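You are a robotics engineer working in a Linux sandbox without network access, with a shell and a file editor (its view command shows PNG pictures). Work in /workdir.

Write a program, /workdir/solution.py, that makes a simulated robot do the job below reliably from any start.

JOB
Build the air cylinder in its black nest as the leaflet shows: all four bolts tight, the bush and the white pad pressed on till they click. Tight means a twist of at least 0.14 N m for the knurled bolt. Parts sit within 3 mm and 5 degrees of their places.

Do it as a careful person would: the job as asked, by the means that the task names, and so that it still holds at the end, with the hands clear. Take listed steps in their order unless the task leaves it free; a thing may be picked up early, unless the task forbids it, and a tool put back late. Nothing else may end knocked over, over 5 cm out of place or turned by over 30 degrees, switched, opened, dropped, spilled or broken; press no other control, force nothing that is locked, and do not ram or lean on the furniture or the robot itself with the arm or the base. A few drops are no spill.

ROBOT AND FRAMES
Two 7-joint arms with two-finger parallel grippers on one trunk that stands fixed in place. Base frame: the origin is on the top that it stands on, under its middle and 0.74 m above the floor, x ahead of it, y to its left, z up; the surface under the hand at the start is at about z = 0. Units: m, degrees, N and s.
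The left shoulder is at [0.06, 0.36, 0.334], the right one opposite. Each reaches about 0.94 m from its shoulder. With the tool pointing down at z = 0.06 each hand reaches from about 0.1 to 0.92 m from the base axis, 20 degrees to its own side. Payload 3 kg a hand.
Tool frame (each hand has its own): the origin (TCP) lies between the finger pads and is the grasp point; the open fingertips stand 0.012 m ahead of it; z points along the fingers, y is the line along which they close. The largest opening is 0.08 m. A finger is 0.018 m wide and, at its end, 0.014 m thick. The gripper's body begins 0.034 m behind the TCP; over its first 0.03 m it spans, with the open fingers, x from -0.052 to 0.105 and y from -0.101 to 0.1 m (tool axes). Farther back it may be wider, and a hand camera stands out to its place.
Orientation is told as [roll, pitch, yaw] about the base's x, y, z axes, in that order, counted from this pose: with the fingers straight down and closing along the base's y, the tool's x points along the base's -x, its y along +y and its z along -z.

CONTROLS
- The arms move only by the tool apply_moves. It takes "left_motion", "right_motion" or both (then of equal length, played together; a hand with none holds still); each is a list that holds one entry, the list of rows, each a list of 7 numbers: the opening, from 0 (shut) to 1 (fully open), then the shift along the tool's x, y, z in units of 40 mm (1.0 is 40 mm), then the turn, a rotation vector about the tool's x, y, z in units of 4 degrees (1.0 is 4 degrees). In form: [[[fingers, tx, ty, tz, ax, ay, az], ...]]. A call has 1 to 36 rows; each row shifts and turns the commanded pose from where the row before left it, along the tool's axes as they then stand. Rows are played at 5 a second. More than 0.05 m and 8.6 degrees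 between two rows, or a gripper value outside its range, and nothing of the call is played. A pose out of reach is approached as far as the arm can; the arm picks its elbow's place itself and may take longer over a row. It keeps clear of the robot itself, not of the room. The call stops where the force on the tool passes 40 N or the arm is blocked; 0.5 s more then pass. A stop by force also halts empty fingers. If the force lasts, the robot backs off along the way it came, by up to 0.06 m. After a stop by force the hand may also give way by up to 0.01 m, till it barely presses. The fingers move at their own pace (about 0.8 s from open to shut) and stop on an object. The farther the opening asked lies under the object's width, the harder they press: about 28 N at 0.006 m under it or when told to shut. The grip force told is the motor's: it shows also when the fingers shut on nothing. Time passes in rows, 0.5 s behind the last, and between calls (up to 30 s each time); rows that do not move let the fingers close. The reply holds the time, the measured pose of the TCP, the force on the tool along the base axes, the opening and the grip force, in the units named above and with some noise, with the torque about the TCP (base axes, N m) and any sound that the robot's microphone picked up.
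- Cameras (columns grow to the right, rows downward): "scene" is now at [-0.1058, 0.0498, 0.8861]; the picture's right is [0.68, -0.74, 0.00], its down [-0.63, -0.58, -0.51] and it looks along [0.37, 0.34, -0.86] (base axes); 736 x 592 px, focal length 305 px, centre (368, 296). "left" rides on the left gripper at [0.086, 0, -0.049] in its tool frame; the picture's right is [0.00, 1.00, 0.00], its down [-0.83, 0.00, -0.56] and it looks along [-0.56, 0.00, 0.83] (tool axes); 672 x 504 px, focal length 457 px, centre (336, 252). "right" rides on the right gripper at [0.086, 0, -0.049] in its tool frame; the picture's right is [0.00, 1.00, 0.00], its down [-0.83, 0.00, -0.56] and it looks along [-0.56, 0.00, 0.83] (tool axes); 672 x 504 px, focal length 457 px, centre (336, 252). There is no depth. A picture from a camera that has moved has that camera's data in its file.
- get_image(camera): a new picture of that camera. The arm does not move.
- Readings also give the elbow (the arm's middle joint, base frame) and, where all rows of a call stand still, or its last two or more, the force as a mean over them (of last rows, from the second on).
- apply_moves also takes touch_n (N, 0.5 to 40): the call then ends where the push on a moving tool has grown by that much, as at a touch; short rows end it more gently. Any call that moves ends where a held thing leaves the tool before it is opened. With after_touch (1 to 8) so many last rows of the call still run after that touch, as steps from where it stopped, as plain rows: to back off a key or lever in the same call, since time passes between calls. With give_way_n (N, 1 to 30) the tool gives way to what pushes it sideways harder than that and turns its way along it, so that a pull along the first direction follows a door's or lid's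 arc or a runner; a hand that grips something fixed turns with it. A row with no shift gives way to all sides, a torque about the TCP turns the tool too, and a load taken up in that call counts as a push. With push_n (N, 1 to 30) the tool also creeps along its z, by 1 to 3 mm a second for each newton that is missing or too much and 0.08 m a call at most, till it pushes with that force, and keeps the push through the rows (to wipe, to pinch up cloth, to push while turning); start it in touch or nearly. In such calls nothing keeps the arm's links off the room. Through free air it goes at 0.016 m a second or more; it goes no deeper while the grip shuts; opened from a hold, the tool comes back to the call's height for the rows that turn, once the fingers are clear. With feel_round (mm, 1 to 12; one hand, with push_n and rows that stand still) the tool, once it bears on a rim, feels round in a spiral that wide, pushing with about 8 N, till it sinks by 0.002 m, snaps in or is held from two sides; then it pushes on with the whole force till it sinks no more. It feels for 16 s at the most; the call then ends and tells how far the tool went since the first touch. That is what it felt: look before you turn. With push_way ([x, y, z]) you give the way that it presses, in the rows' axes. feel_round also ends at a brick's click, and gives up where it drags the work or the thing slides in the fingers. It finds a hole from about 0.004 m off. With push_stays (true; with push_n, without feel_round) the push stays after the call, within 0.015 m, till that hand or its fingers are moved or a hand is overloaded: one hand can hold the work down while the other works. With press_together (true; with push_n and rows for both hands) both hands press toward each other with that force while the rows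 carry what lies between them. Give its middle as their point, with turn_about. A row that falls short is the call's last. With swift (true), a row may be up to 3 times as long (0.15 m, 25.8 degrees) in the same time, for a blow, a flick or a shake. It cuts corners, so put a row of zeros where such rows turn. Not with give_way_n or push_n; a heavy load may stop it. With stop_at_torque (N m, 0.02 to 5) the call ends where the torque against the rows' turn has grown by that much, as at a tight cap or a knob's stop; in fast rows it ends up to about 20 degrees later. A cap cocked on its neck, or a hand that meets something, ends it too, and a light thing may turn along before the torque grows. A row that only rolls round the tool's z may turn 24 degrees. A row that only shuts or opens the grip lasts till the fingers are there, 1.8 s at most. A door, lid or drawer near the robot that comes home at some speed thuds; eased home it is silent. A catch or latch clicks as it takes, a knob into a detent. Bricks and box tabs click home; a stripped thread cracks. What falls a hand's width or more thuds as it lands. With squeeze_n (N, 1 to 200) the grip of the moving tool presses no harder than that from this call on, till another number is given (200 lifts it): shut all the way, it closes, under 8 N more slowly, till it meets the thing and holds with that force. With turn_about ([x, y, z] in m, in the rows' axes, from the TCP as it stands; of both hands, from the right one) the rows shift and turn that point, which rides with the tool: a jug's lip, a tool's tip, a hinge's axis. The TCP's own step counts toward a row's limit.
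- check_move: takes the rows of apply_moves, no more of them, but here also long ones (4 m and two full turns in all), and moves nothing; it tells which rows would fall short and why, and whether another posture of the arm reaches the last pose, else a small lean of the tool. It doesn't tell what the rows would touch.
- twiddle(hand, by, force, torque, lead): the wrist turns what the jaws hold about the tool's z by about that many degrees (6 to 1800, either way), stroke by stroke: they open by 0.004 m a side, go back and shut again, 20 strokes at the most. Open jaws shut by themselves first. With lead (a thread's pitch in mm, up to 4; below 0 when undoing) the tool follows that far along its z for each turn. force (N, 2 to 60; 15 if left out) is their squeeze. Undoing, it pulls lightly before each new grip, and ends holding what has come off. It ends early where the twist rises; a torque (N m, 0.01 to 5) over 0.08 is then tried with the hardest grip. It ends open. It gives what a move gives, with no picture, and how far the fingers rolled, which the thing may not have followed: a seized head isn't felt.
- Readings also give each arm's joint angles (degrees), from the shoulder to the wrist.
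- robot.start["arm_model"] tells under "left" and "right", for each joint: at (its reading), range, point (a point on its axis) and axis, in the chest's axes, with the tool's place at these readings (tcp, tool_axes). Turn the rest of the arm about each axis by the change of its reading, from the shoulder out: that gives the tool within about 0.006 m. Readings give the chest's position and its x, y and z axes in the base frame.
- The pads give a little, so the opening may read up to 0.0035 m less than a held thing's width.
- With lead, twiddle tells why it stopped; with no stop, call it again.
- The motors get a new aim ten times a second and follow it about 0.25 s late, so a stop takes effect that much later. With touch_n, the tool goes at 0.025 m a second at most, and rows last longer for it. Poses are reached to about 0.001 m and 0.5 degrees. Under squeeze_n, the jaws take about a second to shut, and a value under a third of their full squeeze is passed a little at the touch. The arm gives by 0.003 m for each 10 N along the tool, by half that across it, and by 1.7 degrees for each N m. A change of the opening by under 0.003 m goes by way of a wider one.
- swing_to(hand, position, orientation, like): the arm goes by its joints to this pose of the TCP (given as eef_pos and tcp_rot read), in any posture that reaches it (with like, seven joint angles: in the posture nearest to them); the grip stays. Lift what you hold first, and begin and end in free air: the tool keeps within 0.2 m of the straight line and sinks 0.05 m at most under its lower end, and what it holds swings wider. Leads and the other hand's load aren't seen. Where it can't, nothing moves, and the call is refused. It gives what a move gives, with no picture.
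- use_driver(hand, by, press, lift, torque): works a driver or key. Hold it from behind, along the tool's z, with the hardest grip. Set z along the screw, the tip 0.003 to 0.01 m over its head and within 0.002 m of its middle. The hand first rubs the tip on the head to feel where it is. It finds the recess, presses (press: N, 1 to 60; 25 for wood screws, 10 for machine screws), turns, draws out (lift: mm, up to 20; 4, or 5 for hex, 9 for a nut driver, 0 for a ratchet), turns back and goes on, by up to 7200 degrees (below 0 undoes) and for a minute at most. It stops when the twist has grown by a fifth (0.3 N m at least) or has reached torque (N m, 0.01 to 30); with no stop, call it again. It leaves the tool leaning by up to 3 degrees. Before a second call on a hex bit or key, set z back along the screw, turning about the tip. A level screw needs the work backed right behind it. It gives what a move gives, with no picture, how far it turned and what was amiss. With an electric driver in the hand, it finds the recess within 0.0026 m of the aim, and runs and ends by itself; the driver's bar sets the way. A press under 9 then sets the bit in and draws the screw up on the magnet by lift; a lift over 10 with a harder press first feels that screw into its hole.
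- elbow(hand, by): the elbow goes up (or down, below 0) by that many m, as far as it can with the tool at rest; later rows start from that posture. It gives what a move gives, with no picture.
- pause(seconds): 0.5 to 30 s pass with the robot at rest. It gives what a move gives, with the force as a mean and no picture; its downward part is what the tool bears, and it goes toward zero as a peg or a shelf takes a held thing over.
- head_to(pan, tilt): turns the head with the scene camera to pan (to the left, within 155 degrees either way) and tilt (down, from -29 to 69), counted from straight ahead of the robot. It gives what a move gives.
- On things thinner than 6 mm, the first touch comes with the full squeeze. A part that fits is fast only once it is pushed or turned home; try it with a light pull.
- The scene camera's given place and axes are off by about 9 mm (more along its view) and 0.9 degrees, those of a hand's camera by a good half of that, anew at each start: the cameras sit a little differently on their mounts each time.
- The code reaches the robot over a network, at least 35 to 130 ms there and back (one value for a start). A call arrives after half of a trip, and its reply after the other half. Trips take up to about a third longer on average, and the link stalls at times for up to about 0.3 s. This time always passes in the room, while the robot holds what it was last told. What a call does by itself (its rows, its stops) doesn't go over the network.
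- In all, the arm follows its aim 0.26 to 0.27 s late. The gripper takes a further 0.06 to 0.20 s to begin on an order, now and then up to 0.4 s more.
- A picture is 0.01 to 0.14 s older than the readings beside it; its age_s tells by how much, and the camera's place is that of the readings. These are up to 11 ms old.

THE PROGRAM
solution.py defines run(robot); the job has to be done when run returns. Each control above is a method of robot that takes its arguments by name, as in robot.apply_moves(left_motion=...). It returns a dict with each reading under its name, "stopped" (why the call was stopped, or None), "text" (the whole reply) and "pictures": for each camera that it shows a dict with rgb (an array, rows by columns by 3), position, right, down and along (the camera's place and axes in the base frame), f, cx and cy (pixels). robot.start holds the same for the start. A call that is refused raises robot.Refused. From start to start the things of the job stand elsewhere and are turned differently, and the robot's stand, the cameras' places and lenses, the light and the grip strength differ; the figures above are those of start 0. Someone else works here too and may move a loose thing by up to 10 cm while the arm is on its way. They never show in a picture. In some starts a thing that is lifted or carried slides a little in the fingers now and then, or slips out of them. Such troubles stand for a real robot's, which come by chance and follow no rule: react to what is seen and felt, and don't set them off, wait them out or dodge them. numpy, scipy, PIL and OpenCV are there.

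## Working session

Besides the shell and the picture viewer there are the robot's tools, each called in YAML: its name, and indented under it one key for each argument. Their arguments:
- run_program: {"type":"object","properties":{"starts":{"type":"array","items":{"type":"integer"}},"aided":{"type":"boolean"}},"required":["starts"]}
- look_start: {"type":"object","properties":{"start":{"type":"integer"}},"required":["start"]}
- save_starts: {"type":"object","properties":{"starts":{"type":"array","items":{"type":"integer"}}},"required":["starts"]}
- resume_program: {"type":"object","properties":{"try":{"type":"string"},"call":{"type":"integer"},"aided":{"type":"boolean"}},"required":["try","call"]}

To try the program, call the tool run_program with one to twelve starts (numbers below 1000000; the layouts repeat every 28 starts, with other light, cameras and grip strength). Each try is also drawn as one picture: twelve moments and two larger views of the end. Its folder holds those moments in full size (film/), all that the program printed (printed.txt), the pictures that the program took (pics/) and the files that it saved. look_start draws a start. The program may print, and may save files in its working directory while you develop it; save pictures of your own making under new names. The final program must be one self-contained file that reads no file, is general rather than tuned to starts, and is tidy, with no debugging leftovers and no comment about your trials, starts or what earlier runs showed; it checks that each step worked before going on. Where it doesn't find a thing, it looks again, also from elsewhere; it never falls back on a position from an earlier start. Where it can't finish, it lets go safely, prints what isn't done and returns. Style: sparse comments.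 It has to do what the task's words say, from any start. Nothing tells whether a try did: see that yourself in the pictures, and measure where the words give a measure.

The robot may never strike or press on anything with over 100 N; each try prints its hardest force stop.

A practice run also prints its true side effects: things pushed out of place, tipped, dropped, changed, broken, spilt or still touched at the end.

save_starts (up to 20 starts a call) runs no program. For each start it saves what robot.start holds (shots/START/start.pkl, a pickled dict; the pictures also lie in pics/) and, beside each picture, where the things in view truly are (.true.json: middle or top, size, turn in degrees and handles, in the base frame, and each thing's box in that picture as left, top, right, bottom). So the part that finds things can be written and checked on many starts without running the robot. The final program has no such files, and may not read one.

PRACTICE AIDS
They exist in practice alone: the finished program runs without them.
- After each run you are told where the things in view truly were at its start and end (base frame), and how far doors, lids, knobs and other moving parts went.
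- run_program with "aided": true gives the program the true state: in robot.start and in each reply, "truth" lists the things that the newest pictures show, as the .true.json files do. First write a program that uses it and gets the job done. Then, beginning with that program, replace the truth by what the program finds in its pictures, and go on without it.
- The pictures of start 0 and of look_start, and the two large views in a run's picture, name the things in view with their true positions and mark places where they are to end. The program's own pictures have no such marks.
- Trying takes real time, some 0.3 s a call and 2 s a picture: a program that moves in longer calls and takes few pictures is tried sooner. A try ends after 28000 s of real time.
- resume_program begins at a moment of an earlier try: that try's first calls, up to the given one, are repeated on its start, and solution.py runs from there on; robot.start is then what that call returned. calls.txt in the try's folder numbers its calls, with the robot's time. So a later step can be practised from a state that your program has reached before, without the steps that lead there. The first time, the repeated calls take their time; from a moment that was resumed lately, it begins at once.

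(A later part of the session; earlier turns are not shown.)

```bash
cd /workdir && cat src/50_find.py
```

```text
# ---------------------------------------------------------------- finding things

# Each kind's colour, the height in mm at which its outline is sought, and the yaws to try.
LOOKS = {
    "leaflet": ("light", 3, np.arange(-10, 11)),
    "nest": ("dark", 7, np.arange(-90, 90, 6)),
    "rear head": ("blue", 23, np.arange(0, 90, 6)),
    "front head": ("light", 21, np.arange(0, 90, 6)),
    "bolt": ("dark", 121, [0]),
    "cushion ring": ("yellow", 9, [0]),
    "wiper ring": ("red", 8, [0]),
    "spring": ("green", 30, [0]),
    "bush": ("copper", 20, [0]),
    "magnet ring": ("dark", 8, [0]),
    "pad": ("light", 20, [0]),
    "barrel": ("light", 69, [0]),
    "piston": ("light", 13, [0]),
}
BOLT_FOOT = 6 * MM
CELL, COARSE = 1.5 * MM, 2.5 * MM


def unhidden(view, ignored):
    """Pixels that show neither the robot nor one of some things."""
    mask = view.open_pixels()
    for thing in ignored:
        points = thing.balls()[:, :3]
        points += 3 * MM * unit(points - thing.middle)
        if thing.kind == "leaflet":
            face = grid((0, 1.01), (-0.51, 0.52), 0.034)[..., [0, 1, 0]].reshape(-1, 3)
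            points = thing.at + face * (LEAFLET_LEAN * LEAFLET_HEIGHT, LEAFLET_WIDTH, LEAFLET_HEIGHT) @ thing.axes.T
        points = points[(points - view.eye) @ view.axes[:, 2] > 0.02]
        if len(points):
            cv2.fillConvexPoly(mask, cv2.convexHull(np.int32(view.project(points))), 0)
    return mask


def colour_share(views, name, points, ignored=()):
    """The share of the views that have the colour at each point."""
    total, count = np.zeros((2, *points.shape[:-1]), np.float32)
    for view in views:
        pixels = view.project(points)
        shown = view.sample(unhidden(view, ignored), pixels, cv2.INTER_NEAREST)
        total += shown * view.sample(view.colour(name), pixels)
        count += shown
    return total / np.maximum(count, min(len(views), 3) / 2 + 0.5)


def stencil(kind, yaw):
    """Weights that add up a colour inside the kind's outline and take it off around the outline."""
    shape = SHAPES[kind]
    reach = (int(shape.radius / CELL) + 5) * CELL
    points = grid((-reach, reach + CELL / 2), (-reach, reach + CELL / 2), CELL, LOOKS[kind][1] * MM) @ rz(yaw)
    face, outline = shape.holds(points), shape.bodies[0].holds(points, 0)
    around = ndimage.binary_dilation(outline, iterations=4) & ~outline
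    return np.float32(face / face.sum() - around / around.sum())


def candidates(kind, views, xs, ys, leaflets=(), others=(), count=3, foot=0.0):
    """Places within a range where a standing thing of that kind seems to be, as (merit, thing), best first."""
    colour, height, yaws = LOOKS[kind]
    points = grid(xs, ys, CELL, foot + height * MM)
    share = colour_share(views, colour, points, leaflets)
    response, best_yaw = np.zeros((2, *share.shape))
    for yaw in yaws:
        this = cv2.filter2D(share, -1, stencil(kind, yaw))
        best_yaw[this > response] = yaw
        response = np.maximum(response, this)
    for other in others:
        response[other.shape.bodies[0].holds(other.local(points) * (1, 1, 0), 5 * MM)] = 0
    found = []
    while len(found) < count and response.max() > 0.12:
        peak = np.unravel_index(response.argmax(), response.shape)
        turns = {"nest": (0, 180), "rear head": (0, 90, 180, 270)}.get(kind, (0,))
        guesses = [standing(kind, points[peak], best_yaw[peak] + turn, foot) for turn in turns]
        if kind == "rear head":
            port = MM * grid((-41, -31), (-4, 4.1), 1, 15)
            guesses = [max(guesses, key=lambda head: -colour_share(views, "wood", head.at + port @ head.axes.T).mean()
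                           - colour_share(views, "blue", head.at + port @ head.axes.T).mean())]
        doubts = level(3 * MM, (yaws[1] - yaws[0]) * 0.7 if len(yaws) > 1 else 0)
        thing, contrast = max((fit(guess, views, doubts, others) for guess in guesses), key=lambda pair: pair[1])
        found.append((response[peak] * contrast ** 2, thing))
        response[norm((points - thing.at)[..., :2]) < 1.5 * thing.shape.radius] = 0
    return sorted(found, key=lambda pair: -pair[0])


class Haze:
    """How much of a kind's colour the views have at each point of the space over a part of the table."""

    def __init__(self, kind, views, xs, ys, room, others):
        self.part, colour = standing(kind, (0, 0)), LOOKS[kind][0]
        self.thickest = {"bolt": 0.114 * UP, "piston": 0.007 * UP}.get(kind, self.part.middle)
        self.points = grid(xs, ys, COARSE)[:, :, None] + np.arange(0, 0.17, COARSE)[:, None] * UP
        alike = [other for other in others if other.kind in LOOKS and LOOKS[other.kind][0] == colour]
        self.share = ndimage.gaussian_filter(colour_share(views, colour, self.points, [*room.leaflets, *alike]) ** 2, 0.8)
        self.lumps = ndimage.gaussian_filter(self.share, 0.4 * self.part.shape.radius / COARSE)
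        dense = self.lumps >= min(0.12, self.lumps.max())
        self.lumps[dense] *= room.gap(self.points[dense, None], 0) > 0

    def peaks(self, height=None):
        lumps = self.lumps * (np.abs(self.points[..., 2] - height) <= COARSE / 2 if height else 1)
        for _ in range(3):
            if lumps.max() > max(0.4 * self.lumps.max(), 0.12):
                peak = self.points[np.unravel_index(lumps.argmax(), lumps.shape)]
                lumps[norm(self.points[:, :, 0, :2] - peak[:2]) < 2 * self.part.shape.radius] = 0
                yield vec(peak[:2], height or peak[2])

    def poses(self, axes, height=None):
        """Poses with some of those axes, well apart, in which most of the part lies in its colour."""
        shape = self.part.shape
        body = np.array(shape.bodies[0].rims() if shape.is_square else self.part.balls())[:, :3] - self.thickest
        body = body[np.linspace(0, len(body) - 1, 30).astype(int)] @ axes.swapaxes(1, 2)
        steps = np.linspace(-0.6, 0.6, 11 if height else 5) * shape.radius
        for peak in self.peaks(height):
            anchors = peak + np.array(list(itertools.product(steps, steps, [0] if height else steps)))
            cells = np.float32((anchors - self.points[0, 0, 0])[:, None, None] + body) / COARSE
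            merit = ndimage.map_coordinates(self.share, np.moveaxis(cells, -1, 0), order=0).mean(-1)
            merit[cells[..., 2].min(-1) < -1] = 0
            enough = max(0.7 * merit.max(), 0.15)
            for _ in range(9):
                i, j = np.unravel_index(merit.argmax(), merit.shape)
                if merit[i, j] > enough:
                    yield Thing(self.part.kind, anchors[i] - axes[j] @ self.thickest, axes[j])
                merit[:, axes[:, :, 2] @ axes[j, :, 2] > 0.9] = 0


def fallen_tilts(kind):
    return {LYING_TILT[kind], *([] if kind in (*REVERSIBLE, "piston", "bolt") else [90.0, 180.0])}


def fallen_candidates(kind, views, xs, ys, room, others):
    """Poses in which a part seems to lie on the table, or to stand or lean on other things; each with a weight."""
    haze, shape = Haze(kind, views, xs, ys, room, others), SHAPES[kind]
    pace = np.degrees(6 * MM / norm(haze.part.balls()[:, :3] - haze.thickest).max())
    yaws = rz(np.arange(0, 360, pace / 2))
    spins = rz(np.arange(0, 360 if kind == "rear head" else 1, 90))
    for tilt in fallen_tilts(kind):
        for pose in haze.poses(yaws @ ry(tilt), resting(kind, (0, 0), 0, tilt).at[2] + haze.thickest @ ry(tilt)[2]):
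            doubts = twists(rz(pose.yaw).T[:2] * [[4 * MM + 0.05 * shape.height], [4 * MM]], [1.5 * pace * UP])
            yield from ((fit(replace(pose, axes=pose.axes @ spin), views, doubts, others)[0], 1.0) for spin in spins)
    for pose in haze.poses(yaws):
        doubts = twists(MM * np.diag([4, 4, 10]), [pace * UP] * shape.is_square)
        yield from ((fit(replace(pose, axes=pose.axes @ spin), views, doubts, others, 4)[0], 0.9) for spin in spins)
    for pose in haze.poses((yaws[::2, None] @ ry(np.linspace(0, 180, int(180 / pace) + 2))).reshape(-1, 3, 3)):
        doubts = twists(4 * MM * np.eye(3), 1.2 * pace * pose.axes.T[:2 + shape.is_square])
        yield fit(fit(pose, views, doubts, others, 5)[0], views, doubts / 2, others, 5)[0], 0.8


def evidence(thing, views, others):
    """How much speaks for a pose, and the mean contrast of its edges."""
    seen = [Edges(thing, view, others) for view in views]
    contrast = np.sqrt(np.hstack([0, *[edges.nearest(np.zeros(len(edges.points)), 1.0)[1] for edges in seen]]))
    return (contrast - 0.2).sum(), contrast.sum() / (len(contrast) + 20)


def settled(thing):
    """The same pose, made exact where it is close to standing upright or to resting on the table."""
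    axis = -thing.axis if thing.kind in REVERSIBLE and thing.tilt > 90 else thing.axis
    yaw = thing.yaw if abs(axis[2]) > 0.99 else np.degrees(np.arctan2(axis[1], axis[0]))
    for tilt in (0.0, *fallen_tilts(thing.kind)):
        rest = resting(thing.kind, thing.middle, yaw, tilt)
        if norm(rest.middle - thing.middle) + norm(rest.axis - axis) * thing.size < 4 * MM:
            return rest
    tilt = 0.0 if axis[2] > 0.99 else np.degrees(np.arctan2(norm(axis[:2]), axis[2]))
    pose = resting(thing.kind, thing.middle, yaw, tilt)
    return pose.shifted(thing.middle - pose.middle)


def sighting(kind, views, centre, reach, room, others, seats):
    """The likeliest pose of a part near a place, with the contrast of its edges."""
    xs, ys = centre[:2, None] + (-reach, reach)
    upright = candidates(kind, views, xs, ys, room.leaflets, others, 3, BOLT_FOOT * (kind == "bolt"))
    found = [(thing, 1.0) for _, thing in upright] + list(fallen_candidates(kind, views, xs, ys, room, others))
    found += [(fit(seat, views, level(3 * MM), others)[0], 1.2) for seat in seats]
    if not found:
        return None, 0.0
    best = max(found, key=lambda pair: evidence(pair[0], views, others)[0] * pair[1])[0]
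    return settled(best), evidence(best, views, others)[1]


def is_gone(thing, view, others):
    """Whether the view shows bare wood where the thing should be."""
    reach = thing.shape.radius
    face = grid((-reach, reach), (-reach, reach), reach / 8, LOOKS[thing.kind][1] * MM)
    points = thing.at + face[thing.shape.holds(face)] @ thing.axes.T
    shown = view.shows(points)
    for other in others:
        shown[shown] = ~other.hides(points[shown], view.eye)
    return (shown.mean() > 0.7 and view.sample(view.colour("wood"), view.project(points[shown])).mean() > 0.7
            and fit(thing, [view], level(1.5 * MM), others)[1] < 0.22)


def table_edge(views):
    """How far to the left the table's wood is seen to go."""
    points = grid((0.1, 0.45), (0.4, 1.0), 2 * MM)
    wood = sum(view.sample(view.colour("wood") * view.open_pixels(), view.project(points)) > 0.8 for view in views)
    rows = np.count_nonzero(wood, 0) > 20
    return points[0, np.argmin(np.append(rows, False)) - 1, 1] if rows[0] else 0.0


def clutter_heights(views, room):
    """For each cell of the table, how high things without a model may reach: up to where wood shows behind."""
    points = grid(*np.c_[FIELD_FROM, FIELD_TO][:2], VOXEL)
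    woods = [np.uint8(view.colour("wood") > 0.5) * view.open_pixels() for view in views]
    woods = [cv2.erode(cv2.medianBlur(wood, 3), np.ones((5, 5))) for wood in woods]
    free = np.array([sum(view.sample(wood, view.project(points + z * UP), cv2.INTER_NEAREST)
                         for view, wood in zip(views, woods)) for z in np.arange(0, LEAFLET_HEIGHT, VOXEL)]) > 0
    heights = np.argmax(np.concatenate([free[:-2] & free[1:-1] & free[2:], np.ones_like(free[:1])]), 0) * VOXEL
    unseen = sum(view.sample(unhidden(view, room.leaflets), view.project(points), cv2.INTER_NEAREST)
                 * view.shows(points + 3 * VOXEL * UP) for view in views) < 2
    x, y = points[..., 0], points[..., 1]
    gap = replace(room, blocks=(*room.blocks, *ARM_FEET)).gap(points[..., None, :], 0)
    heights[unseen | (gap < 0.012) | (x < 0.03) | (y > room.left_wall - 0.04)] = 0
    heights[(gap < 0.05) & ~ndimage.binary_opening(heights > 0, np.ones((2, 2)))] = 0
    for leaflet in room.leaflets:
        heights[unseen & (x > leaflet.at[0]) & (y < leaflet.at[1] - LEAFLET_WIDTH - 0.05)] = LEAFLET_HEIGHT
    return heights


def clutter_field(heights):
    """Distances to the clutter. Tall things are given more room, as leads may hang from them."""
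    tall = ndimage.grey_dilation(ndimage.grey_opening(heights * (heights > 0.15), size=3), size=7)
    levels = np.arange(FIELD_FROM[2], FIELD_TO[2], VOXEL)
    taken = levels < np.maximum(heights, tall)[..., None]
    return np.float32((ndimage.distance_transform_edt(~taken) - 0.6) * VOXEL)
```

```bash
cd /workdir && cat src/60_plan.py
```

```text
# ---------------------------------------------------------------- choosing grips and postures

# How far below its top, in mm, the fingertips take each part, and how wide it is there.
HOLDS = {"rear head": (12, 58), "cushion ring": (5, 26), "barrel": (22, 38), "piston": (24, 10),
         "magnet ring": (7.5, 28), "spring": (16, 21.5), "front head": (12, 58), "bush": (8, 24),
         "bolt": (14, 17.6), "wiper ring": (7.5, 20), "pad": (11, 22)}
# How far from its foot a fallen part may be taken, where that is not its middle, and how wide it is there.
FALLEN_HOLDS = {"barrel": ((35, 38), (52, 38)), "piston": ((67, 10), (87, 10), (30, 10), (7, 31)),
                "spring": ((28, 21.5),), "bush": ((17, 24), (2, 16)), "bolt": ((115, 17.6), (78, 6), (30, 6))}
PORT_HEIGHT, PORT_ROOM = 0.012, 0.007
FINGER_PLAY, STROKE_PLAY = 0.012, 0.005
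FINGER_END = vec(0.009, 0.014, TIP)
HOVER = 0.07
RELAY_COST, COST_LIMIT = 2.0, 30.0


@dataclass(eq=False)
class Grip:
    """A part as it sits in the tool frame, its width there, and how much wider the fingers open."""
    held: Thing
    width: float
    cost: float = 0.0
    play: float = FINGER_PLAY

    @property
    def opening(self):
        return min(self.width + self.play, FULL_OPENING)

    def tool_for(self, thing, spin):
        axes = rz(spin) @ thing.axes @ self.held.axes.T
        return thing.middle - axes @ self.held.middle, axes

    @cached_property
    def sideways(self):
        """The same with the part off to one side, for a finger to push it to the middle."""
        room = (FULL_OPENING - self.opening) / 2
        return [Grip(self.held.shifted(vec(0, aside, 0)), self.width, self.cost + 2.5, self.play + 2 * abs(aside))
                for aside in (room / 2, -room / 2, room, -room) if abs(aside) > 4 * MM]


def grip_at(part, tip, axes, cost, width=None):
    return Grip(part.in_tool(tip - TIP * axes[:, 2], axes), width or HOLDS[part.kind][1] * MM, cost)


@cache
def standing_grips(kind, depth, handicap=0.0):
    height, inset, found = SHAPES[kind].height, min(depth / 2, TIP), []
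    turns = range(0, 360, 90) if kind == "rear head" else [0]
    offsets = [0] if kind == "bolt" else vec(0, 1, -1) * (0.012 if "head" in kind else 3.5 * MM)
    for turn, pitch, offset in itertools.product(turns, range(-60, 61, 6), offsets):
        axes, over_port = tool_axes(turn, pitch), turn % 180 > 0
        corner = inset * np.cos(np.radians(pitch)) + 7.5 * MM * abs(np.sin(np.radians(pitch)))
        contact = max(min(height - depth + corner, height - 2.5 * MM), corner + 1.5 * MM)
        tip = PORT_HEIGHT * UP - PORT_ROOM * axes[:, 2] if over_port else contact * UP + inset * axes[:, 2]
        cost = handicap + 0.5 * over_port + 0.2 * bool(pitch) + abs(pitch) / 40 + bool(offset)
        found.append(grip_at(standing(kind, (0, 0)), tip + offset * rz(turn)[:, 0], axes, cost))
    return sorted(found, key=lambda grip: grip.cost)


@cache
def fallen_grips(kind, tilt):
    """Across the part, or at a higher cost, from end to end."""
    part, found = resting(kind, (0, 0), 0, tilt), []
    over_port = 0.018 * UP * part.shape.is_square * abs(part.axis[0])
    holds = ([(0, part.at + along * MM * part.axis, width * MM) for along, width in FALLEN_HOLDS.get(kind, ())]
             or [(0, part.middle + over_port, None)])
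    if kind == "piston":
        holds.append((90, part.at + 7 * MM * part.axis + 0.013 * UP, 0.0135))
    elif kind not in ("spring", "bolt") and abs(tilt - 90) < 25:
        holds.append((90, part.middle + over_port, np.ptp(part.shape.rims[:, :3] @ part.axes[0])))
    for (turn, contact, width), flip, pitch in itertools.product(holds, (0, 180), range(-54, 55, 6)):
        axes = tool_axes(turn + flip, pitch)
        inset = (contact[2] - 1.5 * MM - FINGER_END[0] * abs(axes[2, 0])) / -axes[2, 2]
        found.append(grip_at(part, contact + min(inset, 5 * MM) * axes[:, 2], axes, (abs(pitch) + turn) / 80, width))
    return sorted(found, key=lambda grip: grip.cost)


def grips(part):
    """The ways to hold a part, the plainest first."""
    if part.is_fallen:
        return fallen_grips(part.kind, round(part.tilt))
    depth, is_long = HOLDS[part.kind][0] * MM, part.kind in ("barrel", "piston", "spring")
    return standing_grips(part.kind, depth) + (standing_grips(part.kind, 0.011, 2.0) if is_long else [])


def fingertip_holds(part):
    """The ways to bear on a low part with a corner of the shut fingers."""
    points = part.balls()[:, :3]
    spot = points[points[:, 2] > points[:, 2].max() - MM].mean(0)
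    for pitch, roll in itertools.product(range(-42, 43, 12), (8, -8, 16, -16, 22, -22)):
        axes = tool_axes(0, pitch) @ turned(vec(roll, 0, 0))
        yield Grip(part.in_tool(spot + axes @ (FINGER_END * np.sign(axes[2])), axes), 0, abs(roll) / 20, 0)


@dataclass(eq=False)
class Site:
    """Where a part is taken or put: the heights that the hand may come down from, the better first,
    the work that the fingers may come close to, and how far the part is to be turned either way or drawn along."""
    thing: Thing
    rises: tuple
    work: tuple = ()
    spins: tuple = ()
    sweep: float = 0.0
    slide: tuple = (0.0, 0.0, 0.0)


@dataclass
class Stance:
    """A tool pose at a site, reached straight down from a posture that lies higher by the rise."""
    hand: str
    grip: Grip
    site: Site
    at: np.ndarray
    axes: np.ndarray
    rise: float
    posture: np.ndarray
    cost: float

    def gap(self, thing):
        """How near the arm comes to a thing."""
        balls = hand_balls(self.hand, self.grip.opening)
        links = arm_balls(self.hand, lowered(self.hand, self.posture[None], self.rise)[-1, 0])
        centres, radii = np.vstack([placed(balls, self.at, self.axes), links]), np.r_[balls[:, 3], ARM_R]
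        return (block_gaps(thing.blocks(), np.linspace(centres, centres + self.site.slide, 9)).min(-1) - radii).min()


def followed(hand, q, ats, axes):
    """The postures that an arm goes through as its tool follows some poses."""
    passed = []
    for at, goal in zip(ats, axes):
        for _ in range(2):
            J, (p, R) = jacobian(hand, q), tool_pose(hand, q)
            error = np.c_[at - p, np.cross(R, goal, axis=-2).sum(-1) / 2]
            q = q + np.degrees(J.swapaxes(1, 2) @ np.linalg.solve(J @ J.swapaxes(1, 2) + 1e-5 * np.eye(6),
                                                                  error[..., None]))[..., 0]
        passed.append(q)
    return np.array(passed)


def lowered(hand, q, drop):
    at, axes = tool_pose(hand, q[0])
    return followed(hand, q, between(at, at - drop * UP, 0.025), itertools.repeat(axes))


def strain(q):
    """A cost that grows near the joints' limits and away from the plain elbow-up posture."""
    room = np.minimum(q - np.maximum(Q_MIN, (-180, -180, -180, 34, -180, -180, -360)), Q_MAX - q)
    room = (room * (1, 1, 1, 1.6, 1, 1, 0.7)).min(-1)
    cost = 3 * np.clip(1 - room / 20, 0, 1) ** 2 + np.abs(q[..., 2]) / 90 + np.abs(q[..., 4]) / 150
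    return np.where(room > 4, cost + 1.5 * (q[..., 5] < 5) + np.maximum(q[..., 3] - 160, 0) / 5, np.inf)


def crowding(gap, enough):
    return np.where(gap >= 0, 2 * np.clip(1 - gap / enough, 0, 1) ** 2, np.inf)


def cramp(hand, room, grip, site, ats, axes):
    """The cost of the hand's nearness to other things, for each row of poses."""
    balls = hand_balls(hand, grip.opening)
    centres = placed(balls, ats, axes)
    close = np.min([centres[..., 2], *np.moveaxis(block_gaps(site.work, centres), -1, 0)], (0, 2)) - balls[:, 3]
    gap = np.minimum(room.gap(centres, balls[:, 3]).min(1), close[:, balls[:, 2] < -0.035].min(1))
    blocked = close.min(1) < MM * bool(site.sweep)
    if grip.opening and abs(grip.held.middle[1]) > 3 * MM:
        pushed = site.thing.middle * (1, 1, 0) - grip.held.middle[1] * axes[:, 0, :, 1]
        blocked |= block_gaps([*room.blocks, *site.work], pushed).min(-1) < HOLDS[site.thing.kind][1] * MM / 2
    return np.where(blocked, np.inf, crowding(gap - 3 * MM, 0.015))


def best_stance(hand, room, grip, site, limit=COST_LIMIT):
    """The cheapest stance with that grip; None if none is under the limit."""
    spins = site.spins or np.arange(0, 360, site.thing.symmetry or 7.5)
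    middle = int(np.ceil(site.sweep / 13 + norm(site.slide) / 0.02))
    shares = np.linspace(-1, 1, 2 * middle + 1)
    ats, axes = grip.tool_for(site.thing, np.add.outer(spins, shares * site.sweep))
    if limit <= grip.cost or axes[0, 0, 2, 2] > -0.15:
        return None
    ats, best = ats + np.outer(np.maximum(shares, 0), site.slide), None
    cramps = cramp(hand, room, grip, site, ats, axes)
    for (extra, rise), k in itertools.product(enumerate(site.rises), np.argsort(cramps)):
        cost, pose = grip.cost + cramps[k] + 1.5 * extra, (ats[k, middle], axes[k, middle])
        q = postures(hand, pose[0] + rise * UP, pose[1], 3.0) if cost < limit else np.zeros((0, 7))
        q = q[cost + strain(q) + 0.2 < limit]
        if not len(q):
            continue
        passed = lowered(hand, q, rise)
        costs = cost + room.dislike(q) + np.abs(np.diff(passed, axis=0)).max((0, 2)) / 20
        swept = [followed(hand, passed[-1], ats[k, middle::way], axes[k, middle::way])[-1] for way in (1, -1) if middle]
        passed = np.array([passed[0], passed[len(passed) // 2], passed[-1], *swept])
        costs += strain(passed).max(0) * (2 if site.sweep else 1)
        passed, costs = passed[:, costs < limit], costs[costs < limit]
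        if len(costs):
            costs += crowding(room.spare(hand, passed).min(0), 0.025)
            if costs.min() < limit:
                limit = costs.min()
                best = Stance(hand, grip, site, *pose, rise, passed[0, costs.argmin()], limit)
    return best


@dataclass
class Move:
    """One carry of a part, or without a put, a draw along the table. Its cost includes what has to follow."""
    take: Stance
    put: Stance = None
    cost: float = 0.0


class Planner:
    """Plans the moves of one part, in the rooms that the two arms have."""

    def __init__(self, rooms, work):
        self.rooms, self.work, self.known = rooms, work, {}

    def site(self, thing, any_yaw=False):
        near = block_gaps(self.work, thing.middle * (1, 1, 0)) < 0
        clear = max([0, *np.array(self.work)[near, 6] - thing.floor]) + 0.015
        low = HOVER if thing.kind == "bolt" else HOLDS[thing.kind][0] * MM + 0.018
        rises = sorted({max(HOVER, clear), max(low, clear)}, reverse=True)
        return Site(thing, rises, self.work, range(0, 360, 15) if any_yaw else ())

    def stance(self, hand, grip, site, limit):
        stance, tried = self.known.get((hand, grip, site.thing), (None, 0))
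        if not stance and limit > tried:
            stance = best_stance(hand, self.rooms[hand], grip, site, limit)
            self.known[hand, grip, site.thing] = stance, limit
        return stance if stance and stance.cost < limit else None

    def cheapest(self, choices, limit=COST_LIMIT):
        best = None
        for hand, grip, site in choices:
            best = self.stance(hand, grip, site, best.cost if best else limit) or best
        return best

    def lift(self, hand, grip, site, limit):
        approaches = [grip, *grip.sideways] if site.thing.is_low or site.thing.is_fallen else [grip]
        return self.cheapest(((hand, approach, site) for approach in approaches), limit)

    def lifts(self, part, limit):
        """The ways to take a part, as (grip, stance)."""
        site = self.site(part)
        for grip, hand in itertools.product(grips(part), HANDS):
            if take := self.lift(hand, grip, site, limit):
                limit = limit if part.is_fallen else min(limit, take.cost + 3)
                yield grip, take

    def is_handy(self, part, limit):
        site = self.site(part)
        return any(self.stance(hand, grip, site, limit) for grip in grips(part) if grip.cost < 1 for hand in HANDS)

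    def direct(self, part, goal, limit=COST_LIMIT):
        best, site = None, self.site(part)
        for grip, hand in itertools.product(grips(part), HANDS):
            put = self.stance(hand, grip, goal, limit - grip.cost)
            if take := put and self.lift(hand, grip, site, limit - put.cost):
                limit = take.cost + put.cost
                best = Move(take, put, limit)
        return best

    def relay(self, part, spots, goal=None, limit=COST_LIMIT):
        """To the one of the free spots from which the goal is reached best."""
        lifts, best = sorted(self.lifts(part, limit - RELAY_COST), key=lambda lift: lift[1].cost), None
        if goal:
            spots = [spot.moved(vec(0, 0, 0, yaw * UP)) for spot in spots for yaw in range(0, spot.symmetry or 1, 30)]
        for spot in spots if lifts else ():
            cost, site = RELAY_COST + abs(wrap(spot.tilt, 90)) / 8, self.site(spot, any_yaw=not goal)
            if goal:
                onward = self.direct(spot, goal, limit - cost - lifts[0][1].cost)
                cost += onward.cost if onward else np.inf
            for grip, take in lifts:
                if put := self.stance(take.hand, grip, site, limit - cost - take.cost):
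                    limit = cost + take.cost + put.cost
                    best = Move(take, put, limit)
        return best

    def slides(self, part):
        """Short ways along the table to where a part can be taken."""
        floor = replace(self.rooms["left"], blocks=(*self.rooms["left"].blocks, *self.work))
        slides = [length * rz(angle)[0] for length in (0.1, 0.06, 0.03) for angle in range(0, 360, 20)]
        gaps = floor.gap(np.linspace(0, slides, 9, axis=1)[:, :, None] + part.balls()[:, :3] * (1, 1, 0), 0)
        rolling = norm(np.cross(unit(np.array(slides)), part.axis))
        for k in np.argsort(0.2 * norm(slides) + 0.1 * rolling - np.minimum(gaps[:, -1], 0.055)):
            if gaps[k].min() >= min(gaps[k, 0], 5 * MM) and self.is_handy(part.shifted(slides[k]), 6):
                yield slides[k]

    def draw(self, part, slide):
        best, site = None, replace(self.site(part, True), slide=slide)
        for hold, hand in itertools.product(fingertip_holds(part), HANDS):
            best = best_stance(hand, self.rooms[hand], hold, site, best.cost if best else 8) or best
        return best and Move(best)

    def rake(self, part, slide, bolt, around):
        best, heading = None, np.degrees(np.arctan2(slide[1], slide[0]))
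        for roll, lean, aside in itertools.product((0, 40, -40, 80, -80), (40.0, 52.0), (0, 20, -20, 40, -40)):
            pose = behind(part, unit(slide), rz(heading + aside) @ ry(lean) @ rz(roll))
            if block_gaps(around, np.linspace(0, slide, 9)[:, None] + pose.balls()[:, :3]).min() > 3 * MM:
                best = self.direct(bolt, replace(self.site(pose), slide=slide), best.cost - 1 if best else 12) or best
        return best


def behind(part, way, axes):
    """A leaning bolt with its tip just over the table, ready to push a low part that way."""
    tips = vec(part.middle[:2], 4.5 * MM) - np.arange(0, 0.09, MM / 2)[:, None] * way
    gaps = block_gaps(part.blocks(), tips[:, None] + np.arange(0, 0.07, MM)[:, None] * axes[:, 2]).min((1, 2))
    return Thing("bolt", tips[np.argmax(gaps > 5.5 * MM)], axes)


def turning_stance(rooms, site, heading, depth, sweeps):
    """The stance for the longest strokes on a bolt that lies in that heading from the rod."""
    best, limit = None, COST_LIMIT
    for sweep, grip, hand in itertools.product(sweeps, standing_grips("bolt", depth), HANDS):
        spins = [heading + side + aside for side in (0, 180) for aside in range(sweep - 50, 51 - sweep, 10)]
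        grip = replace(grip, cost=4 * grip.cost + 100 / sweep, play=STROKE_PLAY)
        if stance := best_stance(hand, rooms[hand], grip, replace(site, spins=spins, sweep=sweep), limit):
            best, limit = stance, stance.cost
    return best


def righting_tilts(part):
    """The tilts at which a fallen part may be set down, for it to tip the rest of a quarter turn back."""
    steady = 0.6 * np.degrees(np.arctan2(part.shape.radius, part.shape.height / 2))
    if part.tilt > 135:
        return [90, 99, 108] + [114, 119] * (not part.shape.is_square)
    if part.kind == "bolt" or part.kind == "bush" and part.tilt > 45:
        return []
    return [tilt for tilt in (0, 8, 16, 26, 34) if tilt <= steady * part.is_fallen]


def free_spots(room, part, ys, tilts):
    """Some places on the table, well apart, with room for a part and the hand."""
    points = grid((0.16, 0.47), ys, 0.01).reshape(-1, 1, 3)
    gap = room.gap(points + 5 * MM * UP, part.size if max(tilts, default=0) > 45 else part.shape.radius)
    merit = np.minimum(gap, 0.04) + 0.5 * np.minimum(room.gap(points + 0.1 * UP, 0), 0.13)
    merit[gap < 0.015] = 0
    spots = []
    while len(spots) < 10 and merit.max() > 0:
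        spots.append(points[merit.argmax(), 0])
        merit[norm(points[:, 0] - spots[-1]) < 0.07] = 0
    return [resting(part.kind, spot, 0, tilt) for tilt in tilts for spot in spots]
```

```bash
cd /workdir && cat src/70_arm.py; sed -n 1,260p src/80_job.py
```

```text
# ---------------------------------------------------------------- driving an arm

def levelled(hand, axis, q):
    """Postures near the given ones in which an axis of the tool frame stands upright."""
    for _ in range(3):
        at, axes = tool_pose(hand, q)
        q = followed(hand, q, [at], [turned(np.degrees(np.cross(axes @ axis, UP))) @ axes])[0]
    return q


def paced(hand, leg, gently):
    """Every so many of a fine row of postures, up to the last."""
    travel = norm(np.diff(link_frames(hand, leg)[0], axis=0))
    turn = np.abs(np.diff(leg, axis=0)).max(1) / (25 if gently else 45)
    way = np.cumsum(np.max([travel[:, 3] / 0.07, travel[:, 7] / 0.06 * gently, turn], 0))
    return leg[1:][np.searchsorted(way, np.linspace(0, way[-1], int(way[-1]) + 2)[1:])]


class Arm:
    """One arm with its gripper and camera. The readings are shared with the other arm."""

    def __init__(self, robot, hand, readings):
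        self.robot, self.hand, self.readings = robot, hand, readings
        self.opening, self.held, self.held_width, self.clicked = FULL_OPENING, None, 0.0, False
        self.aim, self.aim_axes, self.clear_height = self.at, self.axes, 0.0
        self.lens, self.bias = np.zeros(6), []
        self.goal, self.shunned = self.q, []

    @property
    def q(self):
        return vec(self.readings[self.hand + "_joint angles"])

    @property
    def at(self):
        return vec(self.readings[self.hand + "_eef_pos"])

    @property
    def axes(self):
        return Rotation.from_euler("xyz", self.readings[self.hand + "_tcp_rot"], degrees=True).as_matrix() @ DOWN

    @property
    def width(self):
        return self.readings[self.hand + "_width"]

    @property
    def touched(self):
        return bool(self.readings["stopped"])

    @property
    def load(self):
        return self.held.carried(self.at, self.axes)

    def balls(self):
        return np.c_[arm_balls(self.hand, self.q), ARM_R]

    def call(self, control, **arguments):
        reply = getattr(self.robot, control)(**arguments)
        self.readings.update(reply)
        heard = str(reply.get("heard"))
        clicks = heard.count("snap") + heard.count("click")
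        self.clicked |= clicks > 0
        self.readings["catches"] += clicks - heard.count("pop")
        if reply.get("stopped") or "push_n" in arguments:
            self.aim = self.at
            if not {"touch_n", "push_n"} & arguments.keys() or norm(turn_of(self.axes.T @ self.aim_axes)) > 1.5:
                self.aim_axes = self.axes
        if self.held and self.width < self.held_width - 3.5 * MM:
            self.aim, self.aim_axes = self.at, self.axes
            raise Dropped(f"the {self.held.kind} has left the fingers")
        return reply

    def play(self, rows, **options):
        """Rows of an opening, a shift and a turn. Tells whether they ran to their end."""
        rows = np.array(rows) / vec(FULL_OPENING, [0.04] * 3, [4] * 3)
        return not self.call("apply_moves", **{self.hand + "_motion": [rows.tolist()]}, **options)["stopped"]

    def go(self, at, axes=None, speed=0.1, **options):
        """Straight to a pose; tells whether the way was free."""
        axes = self.aim_axes if axes is None else axes
        shift, turn = (at - self.aim) @ self.aim_axes, turn_of(self.aim_axes.T @ axes)
        count = min(int(max(norm(shift) / speed * 5, norm(turn) / 6)) + 1, 36)
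        self.aim, self.aim_axes = at, axes
        free = self.play([vec(self.opening, shift @ turned(turn * k / count) / count, turn / count)
                          for k in range(count)], **options)
        if norm(self.at - self.aim) > (4 * MM if "touch_n" in options else 0.012):
            self.aim, self.aim_axes, free = self.at, self.axes, False
        return free

    def fall_short(self):
        self.aim, self.aim_axes = self.at, self.axes
        self.shunned.append(self.goal)
        raise Trouble(f"the {self.hand} arm cannot get where it should")

    def rise(self, **options):
        """Back up to where the last swing ended."""
        return self.aim[2] >= self.clear_height or self.go(vec(self.aim[:2], self.clear_height), **options)

    def push(self, force, seconds=1.0, **options):
        way = (-UP @ self.aim_axes).tolist()
        self.play([vec(self.opening, np.zeros(6))] * int(5 * seconds), push_n=force, push_way=way, **options)

    def grip(self, opening):
        if min(opening, FULL_OPENING) != self.opening:
            self.opening = min(opening, FULL_OPENING)
            self.play([vec(self.opening, np.zeros(6))] * 2)

    def stroke(self, about, sweep, pace, torque, count=1):
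        """Turns what stands between the fingers clockwise about an upright line, from one side of the present
        pose to the other. Tells how far, and whether the twist reached that torque."""
        at, axes, wide = self.aim, self.aim_axes, self.opening
        play = partial(self.play, turn_about=((about - at) * (1, 1, 0) @ axes).tolist(), swift=pace > 8)

        def rows(opening, angle=0):
            steps = int(np.ceil(abs(angle) / (pace if angle > 0 else max(pace, 8)))) or 1
            return [vec(opening, -axes[2] * angle / steps * 0.005 * MM, -axes[2] * angle / steps)] * steps

        def regrip(angle):
            return rows(wide) + rows(wide, -angle) + rows(wide) + rows(0)

        play(regrip(sweep)[1:])
        if play(rows(0, 2 * sweep) + (regrip(2 * sweep) + rows(0, 2 * sweep)) * (count - 1), stop_at_torque=torque):
            play(rows(wide) + rows(wide, -sweep))
            return 2 * sweep * count, False
        angle = sweep - turn_of(self.axes @ axes.T)[2]
        self.play(rows(wide) * 2)
        self.go(at, axes)
        return angle, True

    def swing(self, goal, room):
        """By a clear path of short joint moves to a posture. It plans anew where the arm strays from the path."""
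        self.goal, self.clear_height = goal, 0.0
        for last in (False, False, True):
            if all(self.stride(q) < 0.02 or last for q in self.route(goal, room)):
                break
        self.clear_height = self.aim[2]

    def route(self, goal, room):
        """Postures on the way to a goal. A part is carried in small steps, and level if that can be done."""
        fingers = [[0, side * (self.width / 2 + 9 * MM), z, 14 * MM] for side in (1, -1) for z in (0, -0.02)]
        balls = np.vstack([PALM * vec(SIDE[self.hand], 1), fingers] + ([self.held.balls()[::2]] if self.held else []))

        def spare(q):
            q = mended(q)
            centres = placed(balls, *tool_pose(self.hand, q))
            gap = np.minimum(room.gap(centres, balls[:, 3]), (centres[..., 2] - balls[:, 3]).min(-1))
            return np.minimum(room.spare(self.hand, q), (gap - margin) * 0.015 / margin) - (joint_room(q) < -2)

        ways = [(np.array, 0.035, 0), (np.array, 0.022, 200), (np.array, 0.012, 900)]
        if self.held and not self.load.is_fallen and not self.held.carried(*tool_pose(self.hand, goal)).is_fallen:
            ways = [(partial(levelled, self.hand, self.held.axis), margin, 0) for margin in (0.035, 0.02)] + ways
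        for mended, margin, tries in ways:
            if path := find_path(self.hand, self.q, goal, spare, tries):
                legs = [mended(between(start, node, 0.5)) for start, node in zip([self.q, *path], path)]
                if max(np.abs(np.diff(leg, axis=0)).max() for leg in legs) < 2:
                    return [q for leg in legs for q in paced(self.hand, leg, bool(self.held))][:-1] + [goal]
        return self.fall_short()

    def stride(self, q, halvings=2):
        """To a posture nearby; tells how far the links end from it.

        What the robot refuses is done in halves, and at last in a straight line."""
        at, axes = tool_pose(self.hand, q)
        angles = Rotation.from_matrix(axes @ DOWN).as_euler("xyz", degrees=True)
        try:
            if not self.call("swing_to", hand=self.hand, position=at.tolist(), orientation=angles.tolist(),
                             like=q.tolist())["stopped"]:
                self.aim, self.aim_axes = at, axes
        except self.robot.Refused:
            for half in ((self.q + q) / 2, q) if halvings else ():
                self.stride(half, halvings - 1)
            if not halvings:
                self.go(at, axes)
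        if norm(self.at - at) > 0.012:
            self.fall_short()
        return norm(arm_balls(self.hand, self.q) - arm_balls(self.hand, q))[np.nonzero(BALL_LINK > 2)].max()

    def picture(self, others):
        self.call("pause", seconds=0.5)
        picture = self.call("get_image", camera=self.hand)["pictures"][self.hand]
        self.bias.append(picture["position"] - self.at - self.axes @ CAMERA_AT)
        picture = dict(picture, position=picture["position"] - np.median(self.bias, 0))
        return View(picture, self.lens, self.width, np.vstack([others, self.balls()[:len(BALL_R)]]))


# ---------------------------------------------------------------- the job

@dataclass
class Step:
    """A part, the built thing that it is aimed at, and heights of its foot in mm:
    where it first meets the work, where the hand lets go, and where it ends."""
    kind: str
    guide: str
    meets: float
    release: float
    seat: float
    corner: int = None

    @property
    def name(self):
        return self.kind if self.corner is None else f"{self.kind} {self.corner + 1}"

    @property
    def falls(self):
        return self.release > self.seat

    @property
    def clicks(self):
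        return self.kind in ("bush", "pad")

    @property
    def offset(self):
        return np.zeros(3) if self.corner is None else vec(BOLT_HOLES[self.corner], 0) * MM

    def is_seated(self, part, seat):
        """Whether a part is in its place, or needs no more than a push to be."""
        height, tilt = (5 * MM, 16) if self.clicks or self.kind == "cushion ring" else (3.5 * MM, 8)
        off, turn = part.middle - seat.middle, wrap(part.yaw - seat.yaw, seat.symmetry or 1)
        return norm(off[:2]) < 5 * MM and abs(off[2]) < height and part.tilt < tilt and abs(turn) < 5


STEPS = [
    Step("rear head", "nest", 18, 8, 8),
    Step("cushion ring", "rear head", 30, 28.6, 22),
    Step("barrel", "rear head", 32, 26, 26),
    Step("piston", "barrel", 96, 32, 32),
    Step("magnet ring", "piston", 144, 110, 46),
    Step("spring", "piston", 144, 84, 55),
    Step("front head", "barrel", 144, 90, 90),
    Step("bush", "piston", 144, 100, 100),
    *[Step("bolt", "front head", 112, 24, 24, corner) for corner in range(4)],
    Step("wiper ring", "front head", 144, 132, 121),
    Step("pad", "front head", 144, 132, 132),
]
IN_BARREL = ("magnet ring", "spring")
BUSH_HELD_SIDEWAYS = 112
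ATTEMPTS = 12
SEEN, PLAINLY_SEEN = 0.24, 0.36

# A bolt's foot when it is home, its turn on the way there, and twists in N m: to run it down, then to tighten it.
BOLT_HOME, BOLT_TURN = 18 * MM, 2160
RUN_DOWN_TWIST, TIGHT_TWISTS = 0.1, (0.21, 0.21, 0.19, 0.18, 0.17, 0.16, 0.15, 0.15)


class Job:
    def __init__(self, robot):
        readings = dict(robot.start, catches=0)
        self.arms = {hand: Arm(robot, hand, readings) for hand in HANDS}
        front = max((arm.balls() @ (1, 0, 0, 1)).max() for arm in self.arms.values())
        self.base = Room(1.0, front + 0.02, blocks=(block((0.55, 0), LEAFLET_HEIGHT + 0.02, (0.3, 1)),))
        self.fixtures, self.loose, self.lost, self.built = [], [], [], {}
        self.reachable, self.taken, self.retries, self.turned = set(), None, 0, {}

    # ------------------------------------------------------------ getting about and looking

    def others(self, *without):
        return [thing for thing in (*self.fixtures, *self.loose, *self.built.values()) if thing not in without]

    def other_arm(self, hand):
        return self.arms[HANDS[hand == "left"]]

    def room(self, hand, *without, other_posture=PARKED):
        balls = np.c_[arm_balls(self.other_arm(hand).hand, other_posture), ARM_R + 0.01]
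        blocks = [part for thing in self.others(*without) for part in thing.blocks()]
        caution = min(sum(len(arm.shunned) for arm in self.arms.values()), 2) * 1.5 * MM
        blocks += [zone + block((0, 0), caution, radius=caution) for zone in FOOT_ZONES]
        return replace(self.base, blocks=(*self.base.blocks, *blocks), balls=np.vstack([MAST, balls]),
                       shunned=self.arms[hand].shunned)

    def swing(self, hand, posture):
        arm, other = self.arms[hand], self.other_arm(hand)
        if np.abs(other.q - PARKED).max() > 6:
            other.swing(PARKED, self.room(other.hand, other_posture=arm.q))
        arm.swing(posture, self.room(hand))

    def miss(self, part):
        if part in self.loose:
            self.loose.remove(part)
            self.lost.append(part)

    def look(self, hand):
        """A picture. Parts that it shows to have left their places are noted as lost."""
        arm = self.arms[hand]
        view = arm.picture(np.vstack([MAST, self.other_arm(hand).balls()]))
        for part in list(self.loose):
            if is_gone(part, view, self.others(part) + ([arm.load] if arm.held else [])):
                self.miss(part)
        return view

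    def viewpoint(self, hand, eye, yaw, pitch):
        """The cost of bringing the camera to a place, and the posture for it."""
        room, axes = self.room(hand), tool_axes(yaw, pitch)
        at, balls = eye - axes @ CAMERA_AT, hand_balls(hand, FULL_OPENING)
        q = postures(hand, at, axes, 4.0)
        if not len(q) or room.gap(placed(balls, at, axes), balls[:, 3]) < 0.02:
            return np.inf, None
        cost = strain(q) + room.dislike(q) + crowding(room.spare(hand, q), 0.02) + norm(q - self.arms[hand].q) / 90
        return cost.min(), q[cost.argmin()]

    def views_from(self, hand, places):
        """Pictures from those of the camera places (x, y, z, yaw, pitch) that the arm reaches."""
        views = []
        for *eye, yaw, pitch in places:
            cost, posture = self.viewpoint(hand, eye, yaw, pitch)
            if np.isfinite(cost):
                with suppress(Trouble):
                    self.swing(hand, posture)
                    views.append(self.look(hand))
        return views

    def views_of(self, point, count, distance):
        """Pictures of a point from above and from several sides."""
        def cost(hand, place):
            is_parked = self.arms[hand].at[2] > 0.6
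            return self.viewpoint(hand, place[:3], *place[3:])[0] + 1.5 * is_parked + 6 * (place[4] != 34)

        places = [vec(point - distance * (tool_axes(yaw, pitch) @ CAMERA_AXES)[:, 2], yaw, pitch)
                  for yaw in range(-180, 180, 30) for pitch in (8, 34, 54)]
        views = []
        for _ in range(count):
            hand, place = min(itertools.product(HANDS, places), key=lambda option: cost(*option))
            self.arms[hand].grip(FULL_OPENING)
            views += self.views_from(hand, [place])
            places = [other for other in places if norm((other - place)[:3]) > 0.3 * distance]
        return views

    def survey(self):
        for arm in self.arms.values():
            arm.go(arm.at + vec(-0.3 * max(arm.at[0] - 0.4, 0), 0, 0.1))
        views = self.views_from("left", [(0.28, 0.32, 0.48, 0, 34)])
        self.base.left_wall = (self.arms["left"].balls() @ (0, 1, 0, 1)).max()
        for x, yaw, pitch in (0.34, -60, 5), (0.3, 20, 24), (0.25, 0, 34):
            self.base.left_wall = wall = max(table_edge(views) - 0.01, self.base.left_wall)
            views += self.views_from("left", [(x, wall - 0.165, 0.45, yaw, pitch)])
        views += self.views_from("left", [(0.37, wall - 0.36, 0.44, 0, 44), (0.34, wall - 0.56, 0.42, 60, 5),
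                                          (0.25, 0.12, 0.48, 0, 34)])
        views += self.views_from("right", [(0.3, -0.42, 0.5, 0, 34), (0.25, -0.1, 0.48, 0, 34),
                                           (0.32, 0.2, 0.48, 0, 34), (0.34, 0.22, 0.42, -40, 5),
                                           (0.39, 0.1, 0.44, 20, 44), (0.36, 0, 0.42, 70, 5)])
        calibrate(views, [arm.lens for arm in self.arms.values()])
        for y in (wall - 0.3, wall - 0.55, None):
            try:
                return self.identify(views)
            except Missing:
                if y is None:
                    raise
                views += self.views_of(vec(0.3, y, 0), 4, 0.48)

    def identify(self, views):
        def find(kind, xs, least_y, count=1):
            found = candidates(kind, views, xs, (least_y, wall), leaflets, things, count + 2, BOLT_FOOT * (kind == "bolt"))
            if len(found) < count or found[count - 1][0] < 0.01:
                raise Missing(f"the {kind} is nowhere to be seen")
            return [thing for _, thing in found[:count]]

        wall, leaflets, things = table_edge(views) + 2 * MM, [], []
        nest, = find("nest", (0.05, 0.6), -0.3)
        leaflets, things = find("leaflet", (0.3, 0.65), nest.at[1] - 0.35), [nest]
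        for kind in list(LOOKS)[2:]:
            things += find(kind, (0.02, 0.62), nest.at[1] - 0.52, sum(step.kind == kind for step in STEPS))
        bolts = np.array([thing.at for thing in things if thing.kind == "bolt"])
        row = np.linalg.svd(bolts - bolts.mean(0))[2][0]
        self.fixtures = [standing("bolt block", bolts.mean(0), np.degrees(np.arctan2(row[1], row[0])))]
        self.built, self.loose = {"nest": nest}, things[1:]
        self.base = Room(wall, leaflets[0].at[0] + LEAFLET_DEPTH, leaflets)
        self.base.clutter = clutter_field(clutter_heights(views, replace(self.room("left"), balls=MAST)))

    def search(self, part, step):
        """Looks for a lost part near where it was, then all over the table. What was on the rod cannot be far."""
        room = replace(self.base, blocks=(*ARM_FEET, *(block for thing in self.others() for block in thing.blocks())))
        seat = self.place_of(step, step.seat)
        seek = partial(sighting, part.kind, room=room, others=self.others(), seats=[seat] * (part.kind == step.kind))
        table = [vec(x, y, 0) for y in np.arange(room.left_wall - 0.14, -0.45, -0.26) for x in (0.2, 0.42)]
        for centre in part.middle * (1, 1, 0), *sorted(table, key=lambda place: norm(place - part.middle)):
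            found, contrast = seek(self.views_of(centre, 3, 0.33), centre, 0.23)
            if contrast > SEEN and (contrast < PLAINLY_SEEN or norm((found.middle - centre)[:2]) > 0.1):
                found, contrast = seek(self.views_of(found.middle, 3, 0.26), found.middle, 0.03 + found.size)
            if contrast > (SEEN + PLAINLY_SEEN) / 2:
                return found
            if part.kind in IN_BARREL and norm((part.middle - seat.middle)[:2]) < 3 * MM and part.floor < 0.14:
                return seat
        raise Missing(f"the {part.kind} is nowhere to be seen")

    def recover(self, part, step):
        found, seat = self.search(part, step), self.place_of(step, step.seat)
        self.lost.remove(part)
        if part.kind != step.kind or not step.is_seated(found, seat):
            self.loose.append(found)
        elif step.kind == "cushion ring":
            self.reseat(step)
        else:
            self.built[step.name] = seat.shifted((found.at - seat.at) * (1, 1, 0))

    # ------------------------------------------------------------ planning

    def place_of(self, step, height):
        guide, square = self.built[step.guide], self.built.get("rear head", self.built["nest"])
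        return standing(step.kind, guide.top + guide.axes @ step.offset, square.yaw, height * MM)

    def work(self, *without):
        return [part for built in self.built.values() if built not in without for part in built.blocks()]

    def goal(self, step):
        top = max(built.top[2] for built in self.built.values())
        return Site(self.place_of(step, step.release), tuple(top - step.release * MM + vec(0.035, 0.015)), self.work())

    def planner(self, *without):
        return Planner({hand: self.room(hand, *without, *self.built.values()) for hand in HANDS}, self.work())

    def movable(self):
        return [part for part in self.loose if part.kind != "bolt"]

    def spots(self, part, tilts=None):
        room = replace(self.room("left", part), balls=MAST)
        return free_spots(room, part, (self.built["nest"].at[1] - 0.33, room.left_wall), tilts or righting_tilts(part))

    def forestall(self, step):
        """A move that frees a later part before the bolts are used up, or before the growing work shuts it in."""
        for part in self.movable() if step.corner == 0 else ():
            if not any(self.planner(*self.movable()).lifts(part, COST_LIMIT)) and (move := self.extricate(part)):
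                return move
        nest = self.built["nest"]
        for part in set(self.movable()) - self.reachable:
            earlier = itertools.takewhile(lambda other: other.kind != part.kind, STEPS)
            work = [standing(other.kind, nest.at + other.offset, nest.yaw, other.seat * MM) for other in earlier]
            then = Planner(self.planner(*self.movable()).rooms, [b for thing in (nest, *work) for b in thing.blocks()])
            if part.kind == step.kind or norm(part.at - nest.at) > 0.15 or any(then.lifts(part, 7)):
                self.reachable.add(part)
            elif move := self.planner(part).relay(part, [spot for spot in self.spots(part) if then.is_handy(spot, 3)]):
                return move
        return None

    def plan(self, step):
        """The next move: the part to its place, or to a better spot, or a part that is in the way to a free one."""
        goal, parts = self.goal(step), [part for part in self.loose if part.kind == step.kind]

        def best_move(part, limit, *without):
            ways = self.planner(part, *without)
            direct = ways.direct(part, goal, limit)
            if direct and (not part.is_fallen or part.kind == "spring"):
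                limit = direct.cost - 0.5
            return ways.relay(part, self.spots(part), None if part.is_fallen else goal, limit) or direct

        move = None
        for part in parts:
```

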